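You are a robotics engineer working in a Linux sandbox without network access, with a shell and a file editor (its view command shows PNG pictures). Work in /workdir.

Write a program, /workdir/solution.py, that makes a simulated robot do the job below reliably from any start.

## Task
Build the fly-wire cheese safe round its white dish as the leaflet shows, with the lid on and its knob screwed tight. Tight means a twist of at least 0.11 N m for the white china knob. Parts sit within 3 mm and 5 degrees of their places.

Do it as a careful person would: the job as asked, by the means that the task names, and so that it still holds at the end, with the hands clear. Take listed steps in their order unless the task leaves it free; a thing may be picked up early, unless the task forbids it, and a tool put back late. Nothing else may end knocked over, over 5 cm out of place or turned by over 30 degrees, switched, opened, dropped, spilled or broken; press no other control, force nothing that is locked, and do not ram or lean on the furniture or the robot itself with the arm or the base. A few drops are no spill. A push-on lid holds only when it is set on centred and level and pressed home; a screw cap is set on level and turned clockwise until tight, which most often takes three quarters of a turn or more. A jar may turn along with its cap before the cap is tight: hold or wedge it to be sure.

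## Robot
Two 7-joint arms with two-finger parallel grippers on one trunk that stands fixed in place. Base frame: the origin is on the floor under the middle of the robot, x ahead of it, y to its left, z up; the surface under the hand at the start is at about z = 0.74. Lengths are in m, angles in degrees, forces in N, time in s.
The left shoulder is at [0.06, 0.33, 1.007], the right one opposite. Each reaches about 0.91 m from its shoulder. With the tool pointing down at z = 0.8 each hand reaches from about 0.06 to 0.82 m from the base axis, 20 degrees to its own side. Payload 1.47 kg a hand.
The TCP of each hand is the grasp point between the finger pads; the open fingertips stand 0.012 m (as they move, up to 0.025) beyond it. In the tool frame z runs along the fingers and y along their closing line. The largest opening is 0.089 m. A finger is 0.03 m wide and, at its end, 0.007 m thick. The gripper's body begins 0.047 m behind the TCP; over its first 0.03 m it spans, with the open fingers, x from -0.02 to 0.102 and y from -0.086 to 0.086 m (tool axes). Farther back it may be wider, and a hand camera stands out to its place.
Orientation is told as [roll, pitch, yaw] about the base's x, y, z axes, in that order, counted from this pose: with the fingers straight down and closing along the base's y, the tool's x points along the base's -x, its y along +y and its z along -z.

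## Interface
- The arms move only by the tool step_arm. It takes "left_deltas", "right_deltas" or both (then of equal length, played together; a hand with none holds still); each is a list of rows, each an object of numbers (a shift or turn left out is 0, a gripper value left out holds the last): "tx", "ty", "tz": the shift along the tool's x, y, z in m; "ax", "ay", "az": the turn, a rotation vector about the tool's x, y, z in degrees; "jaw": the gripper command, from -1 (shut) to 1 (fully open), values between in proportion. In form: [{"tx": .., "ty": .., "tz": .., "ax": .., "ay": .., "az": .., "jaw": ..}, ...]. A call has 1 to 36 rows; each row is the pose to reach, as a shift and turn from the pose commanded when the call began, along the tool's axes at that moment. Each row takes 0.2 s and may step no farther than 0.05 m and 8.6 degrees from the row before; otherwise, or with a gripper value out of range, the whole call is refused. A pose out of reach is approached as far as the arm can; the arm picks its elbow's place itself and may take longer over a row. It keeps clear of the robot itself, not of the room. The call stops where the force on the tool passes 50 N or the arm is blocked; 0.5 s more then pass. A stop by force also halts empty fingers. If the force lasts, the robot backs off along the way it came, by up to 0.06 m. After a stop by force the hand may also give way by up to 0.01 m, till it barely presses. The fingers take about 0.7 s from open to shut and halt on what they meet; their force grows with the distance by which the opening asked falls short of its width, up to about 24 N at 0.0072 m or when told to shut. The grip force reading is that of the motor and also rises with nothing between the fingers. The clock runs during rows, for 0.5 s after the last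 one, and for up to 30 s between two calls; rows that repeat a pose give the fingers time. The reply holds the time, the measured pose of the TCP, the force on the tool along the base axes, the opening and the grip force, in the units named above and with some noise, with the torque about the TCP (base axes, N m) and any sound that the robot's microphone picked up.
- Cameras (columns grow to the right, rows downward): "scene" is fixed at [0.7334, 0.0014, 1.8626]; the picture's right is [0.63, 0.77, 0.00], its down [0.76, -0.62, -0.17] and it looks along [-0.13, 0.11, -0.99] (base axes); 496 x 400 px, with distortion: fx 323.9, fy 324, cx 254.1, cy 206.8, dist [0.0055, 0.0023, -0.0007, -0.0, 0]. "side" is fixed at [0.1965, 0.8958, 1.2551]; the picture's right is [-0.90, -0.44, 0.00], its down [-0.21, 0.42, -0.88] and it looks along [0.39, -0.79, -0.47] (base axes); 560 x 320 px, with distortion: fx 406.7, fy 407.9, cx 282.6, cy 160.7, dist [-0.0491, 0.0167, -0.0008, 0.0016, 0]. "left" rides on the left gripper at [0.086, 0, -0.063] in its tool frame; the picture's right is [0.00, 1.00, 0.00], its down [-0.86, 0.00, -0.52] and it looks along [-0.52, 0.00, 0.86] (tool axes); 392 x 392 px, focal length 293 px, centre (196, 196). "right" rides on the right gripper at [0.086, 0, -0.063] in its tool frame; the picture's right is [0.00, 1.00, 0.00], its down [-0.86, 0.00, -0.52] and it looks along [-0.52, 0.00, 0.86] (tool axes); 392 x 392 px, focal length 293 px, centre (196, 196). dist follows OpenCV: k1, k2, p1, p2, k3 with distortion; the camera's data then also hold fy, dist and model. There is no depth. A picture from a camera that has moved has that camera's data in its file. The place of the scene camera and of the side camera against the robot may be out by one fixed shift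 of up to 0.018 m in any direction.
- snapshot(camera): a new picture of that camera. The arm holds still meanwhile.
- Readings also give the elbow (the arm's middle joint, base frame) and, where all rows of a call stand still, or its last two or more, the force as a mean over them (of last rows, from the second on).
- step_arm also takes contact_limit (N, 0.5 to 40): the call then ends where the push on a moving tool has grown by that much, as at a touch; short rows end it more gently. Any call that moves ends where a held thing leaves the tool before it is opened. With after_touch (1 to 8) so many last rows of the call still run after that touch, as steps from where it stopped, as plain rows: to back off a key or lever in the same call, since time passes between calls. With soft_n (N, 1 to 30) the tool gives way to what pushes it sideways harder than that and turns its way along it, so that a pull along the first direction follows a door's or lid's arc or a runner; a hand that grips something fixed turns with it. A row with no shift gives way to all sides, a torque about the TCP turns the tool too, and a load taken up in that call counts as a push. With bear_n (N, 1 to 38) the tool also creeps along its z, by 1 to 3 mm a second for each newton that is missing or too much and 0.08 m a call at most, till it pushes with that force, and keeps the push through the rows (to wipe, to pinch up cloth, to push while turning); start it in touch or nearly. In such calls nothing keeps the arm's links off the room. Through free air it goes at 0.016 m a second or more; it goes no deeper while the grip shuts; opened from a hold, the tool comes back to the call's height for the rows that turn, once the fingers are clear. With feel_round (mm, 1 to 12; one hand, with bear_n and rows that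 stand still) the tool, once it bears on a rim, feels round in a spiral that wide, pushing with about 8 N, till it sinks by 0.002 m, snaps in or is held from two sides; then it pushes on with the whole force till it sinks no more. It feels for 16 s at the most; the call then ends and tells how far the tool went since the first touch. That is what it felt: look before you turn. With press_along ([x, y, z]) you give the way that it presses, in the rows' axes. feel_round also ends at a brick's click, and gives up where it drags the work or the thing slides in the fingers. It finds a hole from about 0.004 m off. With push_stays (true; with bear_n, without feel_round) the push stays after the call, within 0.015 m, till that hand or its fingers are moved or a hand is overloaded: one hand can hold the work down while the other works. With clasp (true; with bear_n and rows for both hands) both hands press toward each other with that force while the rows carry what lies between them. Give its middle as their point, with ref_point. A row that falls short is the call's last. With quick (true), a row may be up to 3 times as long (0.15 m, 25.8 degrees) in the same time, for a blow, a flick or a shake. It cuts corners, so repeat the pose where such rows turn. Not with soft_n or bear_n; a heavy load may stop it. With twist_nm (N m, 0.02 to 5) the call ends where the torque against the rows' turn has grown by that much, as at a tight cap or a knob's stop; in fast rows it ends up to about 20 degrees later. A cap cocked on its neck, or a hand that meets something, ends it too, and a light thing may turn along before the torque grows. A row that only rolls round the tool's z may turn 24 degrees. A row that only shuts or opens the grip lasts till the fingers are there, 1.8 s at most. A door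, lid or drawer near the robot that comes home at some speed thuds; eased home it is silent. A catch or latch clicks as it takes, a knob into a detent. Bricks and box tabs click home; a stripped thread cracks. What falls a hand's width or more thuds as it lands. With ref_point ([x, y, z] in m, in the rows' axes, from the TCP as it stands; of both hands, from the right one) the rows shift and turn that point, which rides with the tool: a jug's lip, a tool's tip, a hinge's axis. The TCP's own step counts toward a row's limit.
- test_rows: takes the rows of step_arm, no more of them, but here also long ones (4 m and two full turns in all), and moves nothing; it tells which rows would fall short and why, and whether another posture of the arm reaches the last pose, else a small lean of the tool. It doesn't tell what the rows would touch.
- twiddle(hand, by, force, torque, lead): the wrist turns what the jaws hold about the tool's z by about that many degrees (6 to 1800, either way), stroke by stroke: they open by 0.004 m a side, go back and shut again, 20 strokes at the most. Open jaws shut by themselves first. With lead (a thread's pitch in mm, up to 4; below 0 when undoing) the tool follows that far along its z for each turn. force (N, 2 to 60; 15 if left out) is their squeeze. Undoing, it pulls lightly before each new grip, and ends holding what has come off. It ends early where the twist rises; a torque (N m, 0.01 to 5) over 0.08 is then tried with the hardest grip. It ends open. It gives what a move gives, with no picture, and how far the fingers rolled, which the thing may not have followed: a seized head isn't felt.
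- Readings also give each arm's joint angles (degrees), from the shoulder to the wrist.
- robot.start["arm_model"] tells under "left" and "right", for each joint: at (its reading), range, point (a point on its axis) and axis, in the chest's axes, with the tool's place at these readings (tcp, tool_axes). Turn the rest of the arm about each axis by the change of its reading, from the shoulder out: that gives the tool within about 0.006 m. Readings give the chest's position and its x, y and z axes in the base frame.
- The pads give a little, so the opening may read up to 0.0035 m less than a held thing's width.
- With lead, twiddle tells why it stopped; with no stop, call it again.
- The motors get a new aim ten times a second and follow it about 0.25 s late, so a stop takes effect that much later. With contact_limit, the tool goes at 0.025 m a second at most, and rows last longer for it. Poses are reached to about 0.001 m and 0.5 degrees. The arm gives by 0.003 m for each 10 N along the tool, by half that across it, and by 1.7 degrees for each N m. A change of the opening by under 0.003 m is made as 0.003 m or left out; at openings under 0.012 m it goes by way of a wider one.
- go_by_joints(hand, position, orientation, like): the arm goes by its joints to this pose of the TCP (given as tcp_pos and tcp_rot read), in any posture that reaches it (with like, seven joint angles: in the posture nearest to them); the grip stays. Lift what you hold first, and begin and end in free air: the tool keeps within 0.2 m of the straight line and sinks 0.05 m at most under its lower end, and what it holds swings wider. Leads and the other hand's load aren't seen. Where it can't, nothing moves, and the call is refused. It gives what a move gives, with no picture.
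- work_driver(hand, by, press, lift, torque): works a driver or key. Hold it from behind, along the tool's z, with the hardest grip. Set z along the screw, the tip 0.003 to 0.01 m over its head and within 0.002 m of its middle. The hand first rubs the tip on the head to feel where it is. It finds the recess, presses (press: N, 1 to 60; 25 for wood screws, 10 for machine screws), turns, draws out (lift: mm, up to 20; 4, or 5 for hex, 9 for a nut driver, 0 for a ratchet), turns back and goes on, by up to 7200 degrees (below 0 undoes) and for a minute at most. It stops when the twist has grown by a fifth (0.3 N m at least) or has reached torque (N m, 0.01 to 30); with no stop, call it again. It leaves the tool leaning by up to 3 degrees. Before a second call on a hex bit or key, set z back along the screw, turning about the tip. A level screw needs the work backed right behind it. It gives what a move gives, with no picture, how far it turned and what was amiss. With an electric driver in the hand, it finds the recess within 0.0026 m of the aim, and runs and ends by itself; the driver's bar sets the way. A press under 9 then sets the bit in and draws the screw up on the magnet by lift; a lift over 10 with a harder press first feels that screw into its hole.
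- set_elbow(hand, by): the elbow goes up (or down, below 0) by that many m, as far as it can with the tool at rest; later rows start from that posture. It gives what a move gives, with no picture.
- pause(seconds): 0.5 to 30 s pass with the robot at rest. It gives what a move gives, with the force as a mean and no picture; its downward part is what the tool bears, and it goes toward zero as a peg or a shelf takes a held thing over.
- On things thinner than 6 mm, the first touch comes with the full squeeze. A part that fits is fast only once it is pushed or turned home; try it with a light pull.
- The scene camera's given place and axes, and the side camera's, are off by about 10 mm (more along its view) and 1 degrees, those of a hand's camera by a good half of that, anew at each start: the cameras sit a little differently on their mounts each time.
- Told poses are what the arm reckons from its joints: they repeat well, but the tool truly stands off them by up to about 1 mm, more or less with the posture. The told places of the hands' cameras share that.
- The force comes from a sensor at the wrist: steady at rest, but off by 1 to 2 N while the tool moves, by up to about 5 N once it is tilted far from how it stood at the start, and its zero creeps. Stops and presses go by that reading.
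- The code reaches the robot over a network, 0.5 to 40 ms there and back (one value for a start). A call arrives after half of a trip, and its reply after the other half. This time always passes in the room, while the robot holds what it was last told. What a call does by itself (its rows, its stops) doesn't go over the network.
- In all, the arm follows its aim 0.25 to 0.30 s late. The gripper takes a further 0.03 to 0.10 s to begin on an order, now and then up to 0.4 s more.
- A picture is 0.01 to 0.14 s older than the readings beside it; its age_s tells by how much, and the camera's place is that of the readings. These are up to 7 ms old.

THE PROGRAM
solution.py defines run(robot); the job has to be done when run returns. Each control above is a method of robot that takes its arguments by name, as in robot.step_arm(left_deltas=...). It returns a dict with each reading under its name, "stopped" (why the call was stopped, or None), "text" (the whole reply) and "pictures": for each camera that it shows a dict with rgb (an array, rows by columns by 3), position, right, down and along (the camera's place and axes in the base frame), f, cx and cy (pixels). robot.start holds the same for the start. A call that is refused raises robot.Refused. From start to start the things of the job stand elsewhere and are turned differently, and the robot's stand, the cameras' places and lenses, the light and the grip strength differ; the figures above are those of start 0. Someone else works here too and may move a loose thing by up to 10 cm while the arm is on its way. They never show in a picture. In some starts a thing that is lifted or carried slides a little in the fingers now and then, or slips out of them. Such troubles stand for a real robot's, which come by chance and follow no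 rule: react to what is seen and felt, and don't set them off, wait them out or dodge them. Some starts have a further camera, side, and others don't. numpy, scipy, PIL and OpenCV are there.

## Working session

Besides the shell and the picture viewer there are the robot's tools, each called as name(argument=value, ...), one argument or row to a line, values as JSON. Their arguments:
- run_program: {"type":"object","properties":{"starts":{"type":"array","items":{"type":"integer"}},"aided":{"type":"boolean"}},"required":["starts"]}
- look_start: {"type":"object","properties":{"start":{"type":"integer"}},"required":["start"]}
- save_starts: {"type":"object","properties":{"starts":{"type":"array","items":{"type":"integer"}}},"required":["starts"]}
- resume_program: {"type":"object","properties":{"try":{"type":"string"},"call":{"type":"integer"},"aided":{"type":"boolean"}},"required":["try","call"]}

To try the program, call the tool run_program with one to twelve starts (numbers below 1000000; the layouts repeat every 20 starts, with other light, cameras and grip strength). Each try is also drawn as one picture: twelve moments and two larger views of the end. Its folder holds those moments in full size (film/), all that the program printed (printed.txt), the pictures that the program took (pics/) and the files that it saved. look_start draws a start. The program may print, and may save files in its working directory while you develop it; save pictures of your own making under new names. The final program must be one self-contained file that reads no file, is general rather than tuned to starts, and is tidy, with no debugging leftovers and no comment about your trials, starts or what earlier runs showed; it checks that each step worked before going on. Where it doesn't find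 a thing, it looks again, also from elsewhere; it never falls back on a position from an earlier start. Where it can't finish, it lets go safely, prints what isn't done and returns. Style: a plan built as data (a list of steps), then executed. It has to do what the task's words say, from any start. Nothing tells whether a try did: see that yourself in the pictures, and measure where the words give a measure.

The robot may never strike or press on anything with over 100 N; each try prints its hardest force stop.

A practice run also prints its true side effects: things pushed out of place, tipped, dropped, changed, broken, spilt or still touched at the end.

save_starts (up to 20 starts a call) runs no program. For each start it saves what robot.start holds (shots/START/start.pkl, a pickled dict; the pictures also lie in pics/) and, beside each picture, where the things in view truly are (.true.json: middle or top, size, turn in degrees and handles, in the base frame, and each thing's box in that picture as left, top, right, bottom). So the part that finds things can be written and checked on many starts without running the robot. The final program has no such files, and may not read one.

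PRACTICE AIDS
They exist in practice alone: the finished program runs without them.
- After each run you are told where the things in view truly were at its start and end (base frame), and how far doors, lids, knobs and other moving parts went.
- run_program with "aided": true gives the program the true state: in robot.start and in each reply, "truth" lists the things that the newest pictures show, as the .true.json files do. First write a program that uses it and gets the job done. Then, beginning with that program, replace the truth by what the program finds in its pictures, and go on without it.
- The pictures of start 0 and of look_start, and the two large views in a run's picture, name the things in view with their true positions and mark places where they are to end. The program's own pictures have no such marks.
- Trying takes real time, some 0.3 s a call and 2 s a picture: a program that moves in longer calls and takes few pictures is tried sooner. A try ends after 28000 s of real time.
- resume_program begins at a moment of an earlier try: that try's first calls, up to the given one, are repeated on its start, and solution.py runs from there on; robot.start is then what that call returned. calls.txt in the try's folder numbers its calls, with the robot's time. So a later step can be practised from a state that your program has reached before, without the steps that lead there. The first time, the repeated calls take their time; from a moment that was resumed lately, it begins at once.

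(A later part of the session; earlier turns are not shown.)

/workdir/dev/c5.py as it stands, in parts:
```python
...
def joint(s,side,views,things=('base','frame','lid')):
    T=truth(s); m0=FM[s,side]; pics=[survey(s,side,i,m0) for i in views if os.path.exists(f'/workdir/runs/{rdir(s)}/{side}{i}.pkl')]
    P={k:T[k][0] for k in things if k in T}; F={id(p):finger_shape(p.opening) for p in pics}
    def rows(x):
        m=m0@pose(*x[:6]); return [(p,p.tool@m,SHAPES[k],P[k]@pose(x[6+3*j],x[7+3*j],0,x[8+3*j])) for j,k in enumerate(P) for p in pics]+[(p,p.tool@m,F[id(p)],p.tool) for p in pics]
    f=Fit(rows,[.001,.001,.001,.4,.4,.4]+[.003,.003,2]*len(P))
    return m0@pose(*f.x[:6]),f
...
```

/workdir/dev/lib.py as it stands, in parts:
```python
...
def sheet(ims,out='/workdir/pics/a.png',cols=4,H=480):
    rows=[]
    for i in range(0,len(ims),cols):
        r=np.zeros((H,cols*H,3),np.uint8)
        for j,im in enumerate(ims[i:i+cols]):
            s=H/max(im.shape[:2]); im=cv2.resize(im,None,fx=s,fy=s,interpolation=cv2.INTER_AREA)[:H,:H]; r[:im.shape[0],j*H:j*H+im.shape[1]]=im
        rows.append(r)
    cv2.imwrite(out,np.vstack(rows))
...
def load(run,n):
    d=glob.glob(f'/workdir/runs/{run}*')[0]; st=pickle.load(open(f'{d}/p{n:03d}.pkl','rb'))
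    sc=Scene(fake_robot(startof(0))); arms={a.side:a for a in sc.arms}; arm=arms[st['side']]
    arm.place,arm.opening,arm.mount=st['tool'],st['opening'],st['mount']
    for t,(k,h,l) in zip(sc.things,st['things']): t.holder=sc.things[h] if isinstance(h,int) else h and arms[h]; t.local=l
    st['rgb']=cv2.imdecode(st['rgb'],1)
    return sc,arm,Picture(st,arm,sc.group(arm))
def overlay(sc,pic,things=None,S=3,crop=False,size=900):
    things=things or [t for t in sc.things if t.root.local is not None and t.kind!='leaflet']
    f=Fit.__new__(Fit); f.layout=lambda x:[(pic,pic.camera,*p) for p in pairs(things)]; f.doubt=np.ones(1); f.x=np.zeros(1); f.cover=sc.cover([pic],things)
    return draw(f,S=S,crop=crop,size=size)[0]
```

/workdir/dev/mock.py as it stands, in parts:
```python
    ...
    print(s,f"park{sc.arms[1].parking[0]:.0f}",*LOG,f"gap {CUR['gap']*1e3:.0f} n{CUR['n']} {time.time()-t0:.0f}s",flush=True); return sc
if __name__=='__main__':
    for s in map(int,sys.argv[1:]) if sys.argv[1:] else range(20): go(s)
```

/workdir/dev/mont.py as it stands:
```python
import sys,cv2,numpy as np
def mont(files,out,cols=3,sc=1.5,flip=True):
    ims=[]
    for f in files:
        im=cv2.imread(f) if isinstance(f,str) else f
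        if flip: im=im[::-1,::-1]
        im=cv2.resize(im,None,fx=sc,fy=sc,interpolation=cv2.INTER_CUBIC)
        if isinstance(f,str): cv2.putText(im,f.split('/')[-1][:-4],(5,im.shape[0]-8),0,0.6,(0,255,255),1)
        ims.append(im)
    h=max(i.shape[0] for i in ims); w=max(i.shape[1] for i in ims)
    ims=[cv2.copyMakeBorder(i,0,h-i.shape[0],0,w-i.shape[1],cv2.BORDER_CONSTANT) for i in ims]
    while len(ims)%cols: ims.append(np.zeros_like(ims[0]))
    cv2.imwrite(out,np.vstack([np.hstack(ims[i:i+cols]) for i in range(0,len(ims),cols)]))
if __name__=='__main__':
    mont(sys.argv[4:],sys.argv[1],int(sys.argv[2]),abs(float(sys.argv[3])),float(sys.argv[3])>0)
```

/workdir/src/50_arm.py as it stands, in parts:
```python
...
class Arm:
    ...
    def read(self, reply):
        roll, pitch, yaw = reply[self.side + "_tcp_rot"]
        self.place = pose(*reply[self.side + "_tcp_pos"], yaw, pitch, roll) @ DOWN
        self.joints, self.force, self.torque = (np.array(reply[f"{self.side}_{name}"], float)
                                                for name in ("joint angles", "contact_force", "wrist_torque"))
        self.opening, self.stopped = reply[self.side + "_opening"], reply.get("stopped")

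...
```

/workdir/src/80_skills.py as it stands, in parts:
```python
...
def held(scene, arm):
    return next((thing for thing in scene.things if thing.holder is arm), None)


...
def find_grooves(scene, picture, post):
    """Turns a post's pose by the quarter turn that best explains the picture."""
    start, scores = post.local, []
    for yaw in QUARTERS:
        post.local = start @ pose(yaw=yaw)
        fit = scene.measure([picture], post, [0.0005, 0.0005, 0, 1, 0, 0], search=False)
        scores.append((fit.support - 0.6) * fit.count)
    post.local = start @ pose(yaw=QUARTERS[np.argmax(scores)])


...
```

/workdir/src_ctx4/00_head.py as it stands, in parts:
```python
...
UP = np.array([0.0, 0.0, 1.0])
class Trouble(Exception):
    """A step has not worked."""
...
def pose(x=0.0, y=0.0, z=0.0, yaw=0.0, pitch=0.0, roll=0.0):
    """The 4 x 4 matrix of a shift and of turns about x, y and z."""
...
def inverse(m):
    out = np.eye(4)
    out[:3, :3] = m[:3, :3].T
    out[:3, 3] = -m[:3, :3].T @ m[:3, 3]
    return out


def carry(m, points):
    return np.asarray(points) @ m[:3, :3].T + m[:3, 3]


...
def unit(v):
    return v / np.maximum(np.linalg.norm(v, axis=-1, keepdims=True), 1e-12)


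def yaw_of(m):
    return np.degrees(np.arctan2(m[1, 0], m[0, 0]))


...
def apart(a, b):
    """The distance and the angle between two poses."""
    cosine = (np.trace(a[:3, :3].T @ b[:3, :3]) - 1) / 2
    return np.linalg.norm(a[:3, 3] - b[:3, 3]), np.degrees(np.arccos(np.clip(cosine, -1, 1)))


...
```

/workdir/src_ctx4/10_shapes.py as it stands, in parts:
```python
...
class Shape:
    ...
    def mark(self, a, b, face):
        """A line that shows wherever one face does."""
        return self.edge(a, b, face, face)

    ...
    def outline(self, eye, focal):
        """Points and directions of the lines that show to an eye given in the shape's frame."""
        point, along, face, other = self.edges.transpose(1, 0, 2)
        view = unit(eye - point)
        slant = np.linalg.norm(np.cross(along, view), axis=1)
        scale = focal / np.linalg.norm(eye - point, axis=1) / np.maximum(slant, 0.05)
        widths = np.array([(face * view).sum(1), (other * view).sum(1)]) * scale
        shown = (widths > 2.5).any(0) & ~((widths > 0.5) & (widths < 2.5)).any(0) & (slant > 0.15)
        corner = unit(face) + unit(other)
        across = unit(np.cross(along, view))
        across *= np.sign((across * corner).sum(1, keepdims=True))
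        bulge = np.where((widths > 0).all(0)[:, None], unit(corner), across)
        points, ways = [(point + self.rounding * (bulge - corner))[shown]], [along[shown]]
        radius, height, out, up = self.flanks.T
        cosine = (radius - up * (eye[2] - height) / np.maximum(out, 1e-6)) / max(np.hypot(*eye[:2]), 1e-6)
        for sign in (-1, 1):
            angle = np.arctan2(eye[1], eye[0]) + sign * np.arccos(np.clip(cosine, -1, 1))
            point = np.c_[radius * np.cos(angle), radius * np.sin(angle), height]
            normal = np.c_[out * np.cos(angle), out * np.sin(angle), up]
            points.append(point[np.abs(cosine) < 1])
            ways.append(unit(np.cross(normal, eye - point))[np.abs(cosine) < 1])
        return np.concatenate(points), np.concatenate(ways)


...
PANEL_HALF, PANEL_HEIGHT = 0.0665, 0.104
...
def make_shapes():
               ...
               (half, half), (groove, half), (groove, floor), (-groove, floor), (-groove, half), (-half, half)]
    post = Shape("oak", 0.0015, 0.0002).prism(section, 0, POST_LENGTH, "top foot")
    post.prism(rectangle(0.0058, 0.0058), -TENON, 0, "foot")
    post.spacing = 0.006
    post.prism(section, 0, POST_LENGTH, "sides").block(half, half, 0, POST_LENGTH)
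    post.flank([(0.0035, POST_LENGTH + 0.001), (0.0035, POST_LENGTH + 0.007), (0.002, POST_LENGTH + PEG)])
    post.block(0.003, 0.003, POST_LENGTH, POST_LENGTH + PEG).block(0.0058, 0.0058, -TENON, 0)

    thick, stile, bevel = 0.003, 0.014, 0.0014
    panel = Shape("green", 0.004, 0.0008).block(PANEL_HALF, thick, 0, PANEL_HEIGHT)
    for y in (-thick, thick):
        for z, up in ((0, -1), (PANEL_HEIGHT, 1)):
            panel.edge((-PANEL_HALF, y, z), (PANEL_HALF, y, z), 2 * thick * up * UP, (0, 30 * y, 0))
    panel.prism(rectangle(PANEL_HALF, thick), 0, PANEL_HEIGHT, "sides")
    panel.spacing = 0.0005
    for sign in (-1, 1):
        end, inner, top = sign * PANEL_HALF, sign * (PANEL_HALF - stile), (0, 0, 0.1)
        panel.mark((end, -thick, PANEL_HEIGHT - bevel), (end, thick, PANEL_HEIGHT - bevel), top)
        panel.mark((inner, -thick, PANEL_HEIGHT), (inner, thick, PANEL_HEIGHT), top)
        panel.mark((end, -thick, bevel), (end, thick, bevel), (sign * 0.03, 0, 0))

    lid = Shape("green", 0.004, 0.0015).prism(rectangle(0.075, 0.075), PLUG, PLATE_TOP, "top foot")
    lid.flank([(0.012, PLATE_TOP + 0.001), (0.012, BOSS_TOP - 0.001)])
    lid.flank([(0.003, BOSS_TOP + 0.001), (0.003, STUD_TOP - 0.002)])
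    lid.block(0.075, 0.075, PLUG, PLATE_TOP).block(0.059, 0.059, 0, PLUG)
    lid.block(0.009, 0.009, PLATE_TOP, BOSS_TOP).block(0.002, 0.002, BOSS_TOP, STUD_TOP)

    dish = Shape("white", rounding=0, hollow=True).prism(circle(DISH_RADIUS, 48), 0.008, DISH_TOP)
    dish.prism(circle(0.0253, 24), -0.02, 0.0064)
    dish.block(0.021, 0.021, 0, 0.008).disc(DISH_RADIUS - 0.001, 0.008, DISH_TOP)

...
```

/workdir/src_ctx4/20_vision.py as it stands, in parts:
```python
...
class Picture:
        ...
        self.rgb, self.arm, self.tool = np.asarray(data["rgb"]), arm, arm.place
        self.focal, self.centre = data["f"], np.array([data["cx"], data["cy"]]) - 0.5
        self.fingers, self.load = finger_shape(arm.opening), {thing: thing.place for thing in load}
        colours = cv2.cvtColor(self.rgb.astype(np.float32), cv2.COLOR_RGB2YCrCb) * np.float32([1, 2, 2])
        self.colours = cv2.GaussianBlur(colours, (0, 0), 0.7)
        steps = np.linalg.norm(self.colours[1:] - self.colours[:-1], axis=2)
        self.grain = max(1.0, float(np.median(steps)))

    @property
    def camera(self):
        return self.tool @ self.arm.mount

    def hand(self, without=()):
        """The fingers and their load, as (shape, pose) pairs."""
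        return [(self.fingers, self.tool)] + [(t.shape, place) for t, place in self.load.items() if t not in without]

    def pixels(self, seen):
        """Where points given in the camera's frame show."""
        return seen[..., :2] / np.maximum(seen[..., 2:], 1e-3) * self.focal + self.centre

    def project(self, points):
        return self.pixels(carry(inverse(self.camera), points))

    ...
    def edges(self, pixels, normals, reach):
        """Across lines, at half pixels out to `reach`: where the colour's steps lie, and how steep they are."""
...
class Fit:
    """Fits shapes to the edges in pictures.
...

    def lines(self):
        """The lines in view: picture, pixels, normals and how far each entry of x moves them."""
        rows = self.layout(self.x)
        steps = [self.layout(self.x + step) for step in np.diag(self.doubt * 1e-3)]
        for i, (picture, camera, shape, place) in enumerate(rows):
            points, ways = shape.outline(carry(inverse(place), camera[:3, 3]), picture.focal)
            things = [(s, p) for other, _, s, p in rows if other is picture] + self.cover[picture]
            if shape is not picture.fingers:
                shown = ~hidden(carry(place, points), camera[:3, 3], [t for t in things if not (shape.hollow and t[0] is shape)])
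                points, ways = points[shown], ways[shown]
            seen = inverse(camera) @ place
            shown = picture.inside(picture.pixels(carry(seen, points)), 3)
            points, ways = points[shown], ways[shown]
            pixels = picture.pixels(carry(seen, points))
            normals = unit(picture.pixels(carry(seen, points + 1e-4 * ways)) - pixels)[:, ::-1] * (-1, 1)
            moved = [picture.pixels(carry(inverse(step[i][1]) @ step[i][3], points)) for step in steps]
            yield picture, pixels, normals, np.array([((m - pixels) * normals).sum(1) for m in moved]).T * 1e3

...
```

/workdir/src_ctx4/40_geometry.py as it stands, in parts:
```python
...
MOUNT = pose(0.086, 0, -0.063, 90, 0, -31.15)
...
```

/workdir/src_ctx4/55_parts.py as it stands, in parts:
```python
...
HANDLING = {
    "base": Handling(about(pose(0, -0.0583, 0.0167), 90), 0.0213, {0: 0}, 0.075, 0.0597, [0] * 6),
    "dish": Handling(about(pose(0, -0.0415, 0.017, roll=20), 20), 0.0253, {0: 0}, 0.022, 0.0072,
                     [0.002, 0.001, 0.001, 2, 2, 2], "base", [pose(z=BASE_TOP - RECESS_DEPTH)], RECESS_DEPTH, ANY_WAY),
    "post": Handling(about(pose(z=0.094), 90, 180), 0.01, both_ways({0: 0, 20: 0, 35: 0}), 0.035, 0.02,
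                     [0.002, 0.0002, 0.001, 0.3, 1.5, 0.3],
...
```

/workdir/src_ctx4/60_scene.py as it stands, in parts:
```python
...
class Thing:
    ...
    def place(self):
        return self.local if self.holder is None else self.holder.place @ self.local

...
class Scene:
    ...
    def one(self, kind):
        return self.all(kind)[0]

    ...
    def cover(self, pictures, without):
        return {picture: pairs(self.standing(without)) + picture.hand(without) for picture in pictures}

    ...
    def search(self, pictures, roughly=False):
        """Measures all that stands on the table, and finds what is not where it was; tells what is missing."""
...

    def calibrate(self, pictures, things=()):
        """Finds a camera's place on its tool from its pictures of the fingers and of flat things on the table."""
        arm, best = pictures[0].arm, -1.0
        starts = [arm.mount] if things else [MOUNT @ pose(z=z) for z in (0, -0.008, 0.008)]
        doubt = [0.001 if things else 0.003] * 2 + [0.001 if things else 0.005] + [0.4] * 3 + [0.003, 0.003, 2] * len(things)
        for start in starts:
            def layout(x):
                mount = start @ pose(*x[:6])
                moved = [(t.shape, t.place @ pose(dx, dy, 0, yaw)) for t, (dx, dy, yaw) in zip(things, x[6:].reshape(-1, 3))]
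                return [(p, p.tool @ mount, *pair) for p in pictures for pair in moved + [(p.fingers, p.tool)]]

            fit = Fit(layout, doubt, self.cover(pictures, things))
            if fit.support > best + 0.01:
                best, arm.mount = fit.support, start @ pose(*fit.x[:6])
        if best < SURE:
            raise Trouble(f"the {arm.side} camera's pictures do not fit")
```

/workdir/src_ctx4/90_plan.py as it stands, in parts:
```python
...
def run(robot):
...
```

View /workdir/pics/a.png

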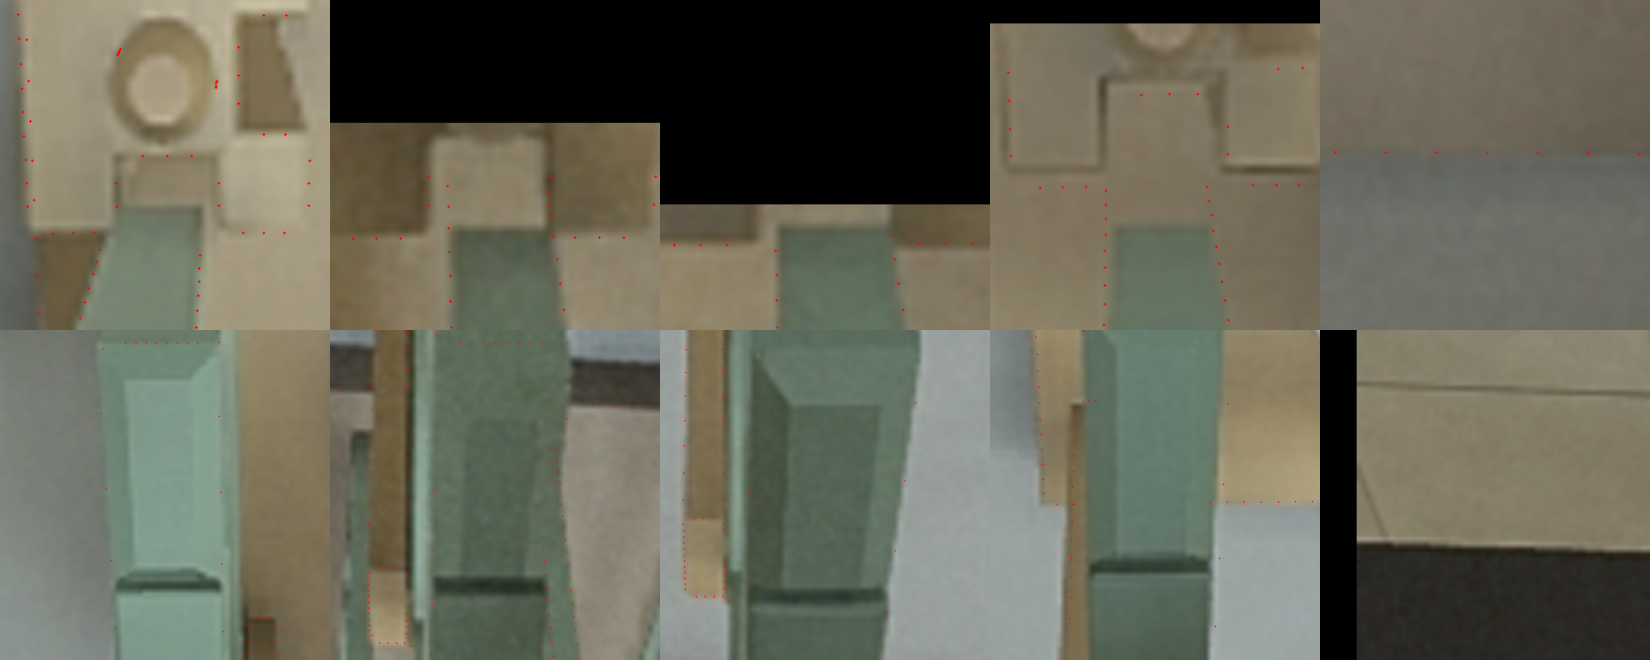

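```bash
cd /workdir && for s in 40 46; do echo "--- $s"; awk '/set the knob on/{p=1} p' runs/018_start$s/log.txt | grep -v stop | awk '{k=$2 $3} k!=l{print} {l=k}' | sed 's/  */ /g' | head -17 | cut -c1-90; done; echo "--- 48"; grep -E 'p[0-9]+ post_rack|p[0-9]+ base' runs/018_start48/log.txt | uniq | sed 's/  */ /g' | cut -c1-80 | head -16
```

```text
--- 40
467 == set the knob on its stud
475 p57 knob 0.89/46 [ 0.1 -0.6 -0. ]
480 take knob right tilt 0 w=31.6 at [ 722.9 -352. ] q=[-1. 51. -2. 73. 2. 56. -3.]
487 p58 base 0.89/295 [ 0.3 0.3 -0.2] 1.0 1.0 1.0 0.5 0.6
487 p58 knob@hand 0.80/44 [-2.3 -0.1 1.4 1.1 0.1]
489 p59 base 0.83/342 [0.4 0. 0.1] 0.8 0.9 0.9 0.6 0.5
489 p59 knob@hand 0.81/43 [-0.4 -0. 0.3 0.3 0. ]
493 lower above 2.7 err [ 0.2 -0.2 2.7 0. -0.1 0.2] F [-0.5 -0.1 0.6]
493 insert 
497 p60 base 0.75/354 [-0.4 0.1 0. ] 1.0 0.8 0.0 0.8 0.7
497 p60 knob 0.02/46 [-0.4 0.1 0.5 -0. -0.2 -0. ]
497 check_seated RAISED Trouble('the knob does not lie as it should')
528 p61 base 0.84/950 [-0.8 -0.2 -0.1]
528 p61 panel_rack 1.00/272 [-0.2 -0. -0. ]
528 p61 post_rack 0.98/302 [-0.5 0.2 0. ]
528 survey 
528 == set the knob on its stud
--- 46
417 == set the knob on its stud
423 p55 knob 0.98/43 [ 0.1 0. -0. ]
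428 take knob right tilt 0 w=31.7 at [ 693.5 -432.7] q=[ -9. 46. -1. 82. 1. 52. -10.]
434 p56 base 0.88/284 [0.2 0.3 0. ] 1.0 0.9 0.8
434 p56 knob@hand 0.85/41 [-2. -0.2 1.3 1.1 0.1]
436 p57 base 0.77/261 [-0.4 -0.2 -0. ] 1.0 0.6 0.9 0.1 1.0
436 p57 knob@hand 0.86/41 [-0.1 -0. 0.1 0.5 0. ]
440 lower above 3.4 err [ 0.3 0.5 3.4 0.1 -0. -0. ] F [0.4 0.4 0.4]
444 p58 base 0.73/266 [ 0.1 -0.2 0. ] 0.9 0.6 1.0 0.0 0.0
444 p58 knob@hand 0.92/46 [ 0.1 -0. -0.1 0.2 -0. ]
446 p59 base 0.81/258 [0.1 0.4 0.1] 1.0 0.6 0.9 0.9 1.0
446 p59 knob@hand 0.91/45 [-0. 0. 0. 0. -0.1]
450 lower above 3.3 err [ 0. -0.7 3.3 -0. 0.3 -0.1] F [0. 0.4 0.7]
453 p60 base 0.83/259 [ 0.3 -0.2 -0.1] 0.8 0.7 1.0
453 p60 knob@hand 0.90/45 [ 0.1 -0. -0.1 0.2 -0. ]
456 p61 base 0.85/259 [0.1 0.1 0.1] 1.0 0.9 0.7 1.0 1.0
456 p61 knob@hand 0.89/45 [ 0. 0. -0. -0. -0.]
--- 48
66 p10 base 0.45/679 [-0.5 -1.9 -2.4]
66 p10 base 0.45/679 [-0.5 -1.8 -2.4]
66 p10 base 0.45/679 [-0.5 -1.9 -2.4]
66 p7 base 0.99/374 [ 1.5 0.2 -3.1]
66 p7 post_rack 0.79/1444 [1. 0. 2.2]
102 p10 base 0.31/1413 [-2.3 -1.8 0.6]
102 p10 base 0.32/1413 [-2.6 -1.9 0.7]
102 p10 base 0.31/1424 [-8.9 -1.9 0.7]
102 p7 base 0.99/820 [ 0.2 -0.3 -0. ]
102 p7 post_rack 0.79/2798 [-0.1 -0.1 -0.1]
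117 p19 base 0.96/170 [ 0.4 -0. 0. ]
130 p20 base 0.46/173 [-0.8 -0.5 0.1]
130 p20 base 0.97/170 [-0.8 2.5 0.1]
149 p22 base 0.91/137 [-0. -0.3 -0. ]
152 p23 base 0.92/88 [-0.1 -0.1 0. ]
158 p24 base 0.94/244 [ 0.1 -0.4 -0. ] 1.0 0.8
```

```bash
cd /workdir/dev && cat > slips.py <<'EOF'
from lib import *
import re
# per hold: pose in hand at successive pictures, relative to the grip's nominal pose (about the pinch)
for d in sorted(glob.glob(f'/workdir/runs/{sys.argv[1]}*')):
    out=[];ref={}
    for f in sorted(glob.glob(d+'/p*.pkl')):
        st=pickle.load(open(f,'rb'))
        for i,(k,h,l) in enumerate(st['things']):
            if isinstance(h,str):
                r=ref.setdefault(i,[l,l,f[-7:-4]]); P=pose(z=HANDLING[k].depth)
                D=inverse(P)@l@inverse(r[1])@P; r[1]=l
                v=np.r_[D[:3,3]*1e3,Rotation.from_matrix(D[:3,:3]).as_rotvec(degrees=True)]
                if np.abs(v[:3]).max()>3 or np.abs(v[3:]).max()>2: out.append(f"p{int(f[-7:-4])-1}{k}[{' '.join('%.0f'%x for x in v)}]")
            else: ref.pop(i,None)
    print(d[-2:],*out[:7])
EOF
python3 slips.py 01[78]; awk '/slide panel 1/{p=1} p' ../runs/018_start50/log.txt | grep -E 'hand|take' | head -8 | sed 's/  */ /g' | cut -c1-90
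```

```text
21 p10dish[-0 -1 0 -6 -1 -0]
23 p12dish[-0 2 0 4 -0 -0]
32 p18dish[-0 -1 0 -6 0 0] p31post[-0 -0 1 0 -3 0]
40 p8dish[-1 1 0 4 -0 -0] p12post[-2 0 5 -0 0 -0]
42 p8dish[0 -1 0 -5 -1 -0]
44 p8dish[-0 2 0 5 -0 0] p36panel[1 -1 7 -1 -1 0]
45 p10dish[-0 -1 -1 -5 0 0]
46 p8dish[-0 1 -0 5 0 -0]
47 p10dish[-1 1 -0 5 -0 -0]
48 p22dish[0 1 0 5 -1 1]
49 p12dish[-1 -1 4 -5 0 1] p21post[-0 0 2 -0 -3 -0]
50 p10dish[-2 -1 7 -4 -3 -0] p14post[5 0 11 -0 -1 0] p19post[-0 0 3 0 -6 0] p32panel[1 0 5 0 -6 -0] p34panel[0 0 2 -0 -6 -0] p36panel[-0 0 -1 0 -2 -0]
51 p10dish[-2 -2 6 -5 -5 -2] p60panel[-2 0 2 0 -4 -0]
52
53 p12dish[-1 1 0 5 -0 -0]
259 take panel left tilt 15 w=6.1 at [605. 179.4] q=[ 10. 24. 0. 107. 20. 48. 88.]
280 p32 panel@hand 0.58/108 [-1.1 0.1 0.9 -0.1 -0.7 0. ]
280 p32 panel@hand 0.56/107 [-1.7 0.1 0.9 -0.1 -0.6 0. ]
280 p32 panel@hand 0.96/105 [ 0.9 0.1 4.7 -0.1 -5.6 0. ]
282 p33 panel@hand 0.90/106 [ 0.8 -0. 0.4 -0. -1.6 -0.2]
282 p33 panel@hand 0.96/105 [ 0.2 -0. 0.3 -0. -1. -0.2]
285 stop l stopped in row 5 (left hand): the force on the tool changed by as much [ 563.8 
286 stop l stopped in row 3 (left hand): the force on the tool changed by as much [ 564.4 
```

```bash
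cd /workdir/dev && cat > t8.py <<'EOF'
from lib import *
# first in-hand pictures of panels: sight angles of edges along the centre line, turned into x at known z
rows=[]
for d in sorted(glob.glob('/workdir/runs/01[78]*')):
    seen=set()
    for f in sorted(glob.glob(d+'/p*.pkl')):
        st=pickle.load(open(f,'rb'))
        for i,(k,h,l) in enumerate(st['things']):
            if k=='panel' and isinstance(h,str) and i not in seen:
                seen.add(i); run=d.split('/')[-1]; n=int(f[-7:-4])
                if run[-2:] in('50','48') : continue
                sc,arm,pic=load(run,n); t=held(sc,arm); tilt=np.degrees(np.arctan2(-l[0,2],-l[2,2]))
                if abs(tilt)>1 or st['tool'][2,3]>1.05: continue
                sg=np.sign(l[0,0]); out=[]
                for x0,z,reach in ((PANEL_HALF,0.0014,8),(PANEL_HALF,PANEL_HEIGHT-.0014,12),(PANEL_HALF-.014,PANEL_HEIGHT,14)):
                    P=lambda x:pic.project(carry(t.place,[[sg*x,y,z] for y in(-.0008,0,.0008)]))
                    px=P(x0); nv=P(x0+.001)-px; per=np.linalg.norm(nv[0]); off,steep=pic.edges(px,unit(nv),reach)
                    o,s=off[1],steep[1]; best=np.argsort(-s)[:2]; out.append(sorted((round(o[b]/per,1),int(s[b])) for b in best if s[b]>2.5))
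                print(run[-2:],n,*[' '.join(f'{a:5.1f}({b:2d})' for a,b in o).ljust(20) for o in out],sep=' | ')
EOF
python3 t8.py | head -24
```

```text
21 | 46 |  -0.5(14)   2.9( 8)  |  -2.0( 8)  -0.2(11)  |   0.6(22)   2.0(13) 
21 | 50 |   0.6( 8)   3.4(11)  |  -1.6( 2)   0.3( 4)  |   0.9(12)   2.3( 9) 
23 | 36 |   0.6(12)   3.2( 6)  |   0.5( 9)            |   1.4(17)   2.8(25) 
23 | 44 |   0.1(29)   3.7(31)  |  -1.7(19)   0.1(19)  |   0.8(46)   2.2(28) 
23 | 48 |  -0.8(28)   2.6(15)  |  -2.2(15)  -0.5(19)  |   0.3(39)   1.7(40) 
40 | 30 |  -0.1( 9)   3.8( 4)  |  -2.2( 3)  -0.2( 2)  |   0.5(18)   1.7(12) 
40 | 34 |   0.4(11)            |  -0.5( 8)   1.3( 9)  |   3.0(23)   4.2(20) 
40 | 40 |  -0.3(16)   3.6( 9)  |  -2.6(11)  -0.7(13)  |   0.0(24)   1.3(22) 
42 | 32 |  -0.3( 8)   3.5(14)  |  -2.3(12)  -0.5( 7)  |   0.4(36)   1.7(21) 
44 | 32 |   0.9(14)   3.5(24)  |  -1.5(14)   0.5(15)  |   1.1(39)   2.6(30) 
44 | 36 |   1.2( 8)   2.7( 4)  |   1.5(14)            |                     
44 | 44 |   0.3( 8)   3.9( 9)  |  -1.1( 9)   0.5( 4)  |   2.1(23)   3.4(13) 
45 | 32 |   0.5(24)   3.0(17)  |  -0.1(12)            |   0.5(13)   2.0(16) 
45 | 36 |  -0.7(32)   4.1(20)  |  -2.6(20)  -0.8(30)  |  -0.0(51)   1.4(41) 
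45 | 40 |  -0.9(35)   3.5(17)  |  -1.9( 3)  -1.3(34)  |  -0.7(56)   0.7(39) 
46 | 38 |  -0.6( 7)   2.9( 4)  |  -0.6( 9)            |   0.1(18)   1.4(14) 
46 | 42 |   0.1(12)   3.3( 9)  |  -1.8( 3)   0.0( 4)  |   0.7( 8)   2.1(11) 
51 | 46 |   0.6(24)   3.1(10)  |  -1.1(16)   0.8(18)  |   2.2(38)   3.6(24) 
```

```bash
cd /workdir/dev && cat > t9.py <<'EOF'
from lib import *
import lib
# replay the first survey's calibration
def replay(run,verbose=True):
    sc=None; views=[[],[]]
    for n in range(1,7):
        s,arm,pic=load(run,n)
        sc=sc or s; k=[a.side for a in sc.arms].index(arm.side); pic.arm=sc.arms[k]; views[k].append(pic)
    for a in sc.arms: a.mount=MOUNT
    return sc,views
if __name__=='__main__':
    F=lib.Fit
    class G(F):
        def __init__(s,*a,**k):
            super().__init__(*a,**k)
            if len(s.x)>=6: print('  fit',round(s.support,2),s.count,(s.x[:6]*[1e3,1e3,1e3,1,1,1]).round(1),[round(a,1) for a,n in s.shares])
    lib.Fit=G
    sc,views=replay(sys.argv[1])
    try:
        for own in views: sc.calibrate(own[:1])
        print(sc.search(sum(views,[]),roughly=True))
        for k in ('base','frame','lid'): print(k,sc.one(k).place[:2,3],yaw_of(sc.one(k).place))
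        for own in views: sc.calibrate(own,[sc.one(k) for k in ('base','frame','lid')])
    except Trouble as e: print(e)
    sheet([overlay(sc,p,S=2) for p in views[1]],cols=3,H=500)
EOF
python3 t9.py 018_start48
```

```text
  fit 0.97 73 [ 2.6  3.  -4.4  0.3  0.3  0.1] [np.float64(1.0)]
  fit 0.97 73 [2.6 3.1 3.6 0.3 0.3 0.1] [np.float64(1.0)]
  fit 0.97 73 [  2.7   3.  -12.4   0.3   0.3   0. ] [np.float64(1.0)]
  fit 0.4 75 [-3.5  2.8 -7.2  0.4  0.2 -0. ] [np.float64(0.4)]
  fit 0.35 76 [-3.2  4.  -3.   0.4  0.2  0. ] [np.float64(0.4)]
  fit 0.7 46 [ 3.2  4.2 10.2 -0.1  0.3  0. ] [np.float64(0.7)]
[]
base [ 0.494 -0.124] 14.999999999999998
frame [ 0.566 -0.404] -3.0000000000000004
lid [ 0.71  -0.216] -14.999999999999998
  fit 0.92 687 [-0.1  0.2 -0.1 -0.   0.1  0.1] [np.float64(1.0), np.float32(0.0), np.float32(0.0), np.float64(1.0), np.float64(1.0), np.float32(0.0), np.float64(0.5), np.float64(1.0), np.float64(1.0), np.float32(0.0), np.float32(0.0), np.float64(1.0)]
  fit 0.41 1765 [-1.1 -1.6 -0.5 -0.5  0.8  0.1] [np.float64(0.6), np.float64(0.6), np.float64(0.4), np.float64(0.3), np.float64(0.5), np.float64(0.3), np.float64(0.2), np.float64(0.2), np.float64(0.1), np.float64(0.4), np.float64(0.6), np.float64(0.2)]
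the right camera's pictures do not fit
```

View /workdir/pics/a.png

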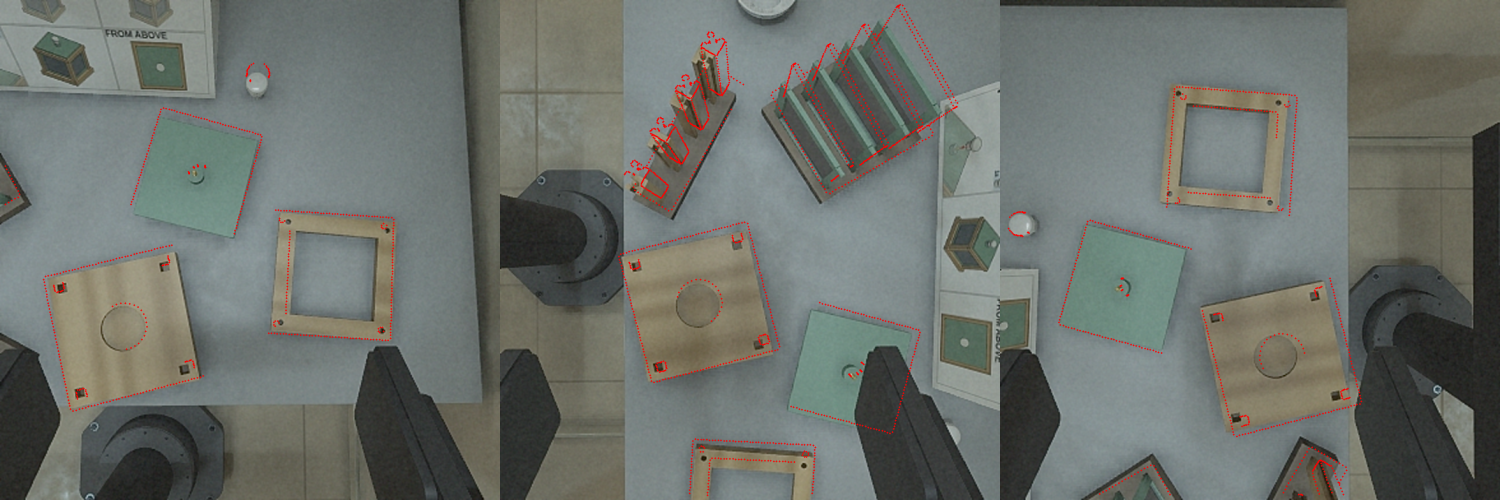

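```bash
cd /workdir && python3 - <<'EOF'
def sub(f,a,b):
    s=open(f).read(); assert s.count(a)==1,(f,a,s.count(a)); open(f,'w').write(s.replace(a,b))
def cut(f,a,b,new):
    s=open(f).read(); i=s.index(a); j=s.index(b,i) if b else len(s); open(f,'w').write(s[:i]+new+s[j:])
f='src/10_shapes.py'
sub(f,'''        corner = unit(face) + unit(other)
''','''        corner = (unit(face) + unit(other)) / (1 + (unit(face) * unit(other)).sum(1, keepdims=True))
''')
cut(f,'    thick, stile, bevel','    panel = Shape','    thick, bevel, joint = 0.003, 0.0014, (0.0534, 0.05475)\n')
cut(f,'''        end, inner, top =''','''
    lid = Shape''','''        for x, z in ((PANEL_HALF, PANEL_HEIGHT - bevel), (joint[0], PANEL_HEIGHT), (joint[1], PANEL_HEIGHT)):
            panel.mark((sign * x, -thick, z), (sign * x, thick, z), 0.1 * UP)
        panel.mark((sign * PANEL_HALF, -thick, bevel), (sign * PANEL_HALF, thick, bevel), (sign * 0.1, 0, 0))
''')
f='src/60_scene.py'
cut(f,'    def calibrate(',None,'''    def calibrate(self, pictures, things=()):
        """Finds a camera's place on its tool from its pictures of the fingers and of flat things on the table."""
        arm, best = pictures[0].arm, None
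        starts = [MOUNT @ pose(*shift) for shift in product((0, -0.006, 0.006), (0, -0.006, 0.006), (0, -0.008, 0.008))]
        doubt = [0.001, 0.001, 0.001] if things else [0.003, 0.003, 0.005]
        for start in [arm.mount] * 3 if things else starts:
            def layout(x):
                moved = [(thing.shape, thing.place @ pose(dx, dy, 0, yaw))
                         for thing, (dx, dy, yaw) in zip(things, x[6:].reshape(-1, 3))]
                return [(picture, picture.tool @ start @ pose(*x[:6]), *pair)
                        for picture in pictures for pair in moved + [(picture.fingers, picture.tool)]]

            fit = Fit(layout, doubt + [0.4] * 3 + [0.003, 0.003, 2] * len(things), self.cover(pictures, things))
            if best is None or fit.merit > best.merit:
                best, arm.mount = fit, start @ pose(*fit.x[:6])
            if best.support > 0.85:
                return
            doubt = [2 * entry for entry in doubt] if things else doubt
        if best.support < 0.7:
            raise Trouble(f"the {arm.side} camera's pictures do not fit")
''')
sub('src/20_vision.py','''    def lines(self):''','''    @property
    def merit(self):
        """By how many points the lines on edges outweigh those that are not."""
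        return (self.support - 0.6) * self.count

    def lines(self):''')
sub('src/80_skills.py','scores.append((fit.support - 0.6) * fit.count)','scores.append(fit.merit)')
EOF
cd dev && cat > t10.py <<'EOF'
from t9 import *
F=lib.Fit; L=[]
class G(F):
    def __init__(s,*a,**k):
        super().__init__(*a,**k)
        if len(s.x)>=6: L.append(round(float(s.support),2))
lib.Fit=G
for d in sorted(glob.glob('/workdir/runs/01[678]*')):
    run=d.split('/')[-1]; sc,views=replay(run); L.clear(); t0=time.time()
    old={s.side:s.mount for s in (load(run,7)[1],load(run,len(glob.glob(d+'/p*.pkl')))[1])}
    try:
        for own in views: sc.calibrate(own)
        sc.search(sum(views,[]),roughly=True)
        for own in views: sc.calibrate(own,[sc.one(k) for k in ('base','frame','lid')])
    except Trouble as e: L.append(str(e))
    print(run[-2:],L[-6:],len(L),*[((inverse(MOUNT)@a.mount)[:3,3]*1e3).round(1) for a in sc.arms],[round(apart(a.mount,old[a.side])[0]*1e3,1) for a in sc.arms if a.side in old],round(time.time()-t0))
EOF
python3 t10.py | sed 's/np.float64//g'
```

```text
t3 [0.58, 0.98, 1.0, 0.99, 0.98] 5 [  7.4   1.  -14.5] [  0.6   0.3 -13.2] [(0.0)] 4
21 [1.0, 1.0, 0.96, 0.98] 4 [-2.3  4.  -4.2] [1.2 3.4 0.7] [(0.0)] 4
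23 [0.99, 1.0, 0.99, 0.97] 4 [ 0.3  6.7 -7.6] [ 3.   3.3 -9.3] [(0.0)] 3
32 [0.98, 0.98, 0.95, 0.97] 4 [ -0.5  -2.7 -12.2] [-3.5 -7.2 -9. ] [(0.0), (0.0)] 3
40 [0.98, 1.0, 0.97, 0.99] 4 [  2.4   1.3 -10.5] [ 3.5 -4.9 -1. ] [(0.0), (0.0)] 3
42 [0.99, 0.99, 0.99, 0.96] 4 [4.6 1.3 0.1] [ -3.1  -2.2 -12.5] [(0.0)] 3
44 [1.0, 0.99, 1.0, 0.98] 4 [-3.   3.5 -3.5] [-2.7  2.3 -5. ] [(0.0)] 3
45 [1.0, 1.0, 0.99, 0.98] 4 [-0.7  1.4 -7.3] [-2.4 -2.3  0.7] [(0.0)] 3
46 [0.99, 1.0, 0.98, 0.96] 4 [ 2.8 -4.1 11.6] [ 5.2  2.6 -0.7] [(0.0)] 4
47 [1.0, 0.99, 0.98, 0.97] 4 [-4.4 -3.4 -8.2] [-4.3  2.7 -4.9] [(0.0), (0.0)] 4
48 [0.38, 0.35, 0.36, 0.99, 0.98, 0.96] 22 [ 2.5  3.2 -4.4] [10.8 -2.9 -0.3] [(0.0), (20.8)] 5
49 [1.0, 0.97, 1.0, 0.96] 4 [-4.   0.8  7.6] [ 6.   3.9 -3.7] [(0.0)] 3
50 [0.99, 0.99, 0.93, 0.96] 4 [-2.2  0.   7.8] [-6.7 -1.9  6.1] [(0.0), (0.0)] 3
51 [0.98, 0.99, 0.99, 0.98] 4 [ 6.  -0.9  0.2] [-3.9 -1.4  0.3] [(0.0)] 3
52 [0.99, 1.0, 0.99, 0.97] 4 [1.1 0.3 0.3] [ 3.4 -2.   2.3] [(0.0), (0.0)] 3
53 [1.0, 0.99, 0.99, 0.97] 4 [-2.1 -1.1 10. ] [ 6.  -8.7 -1.8] [(0.0), (0.0)] 3
```

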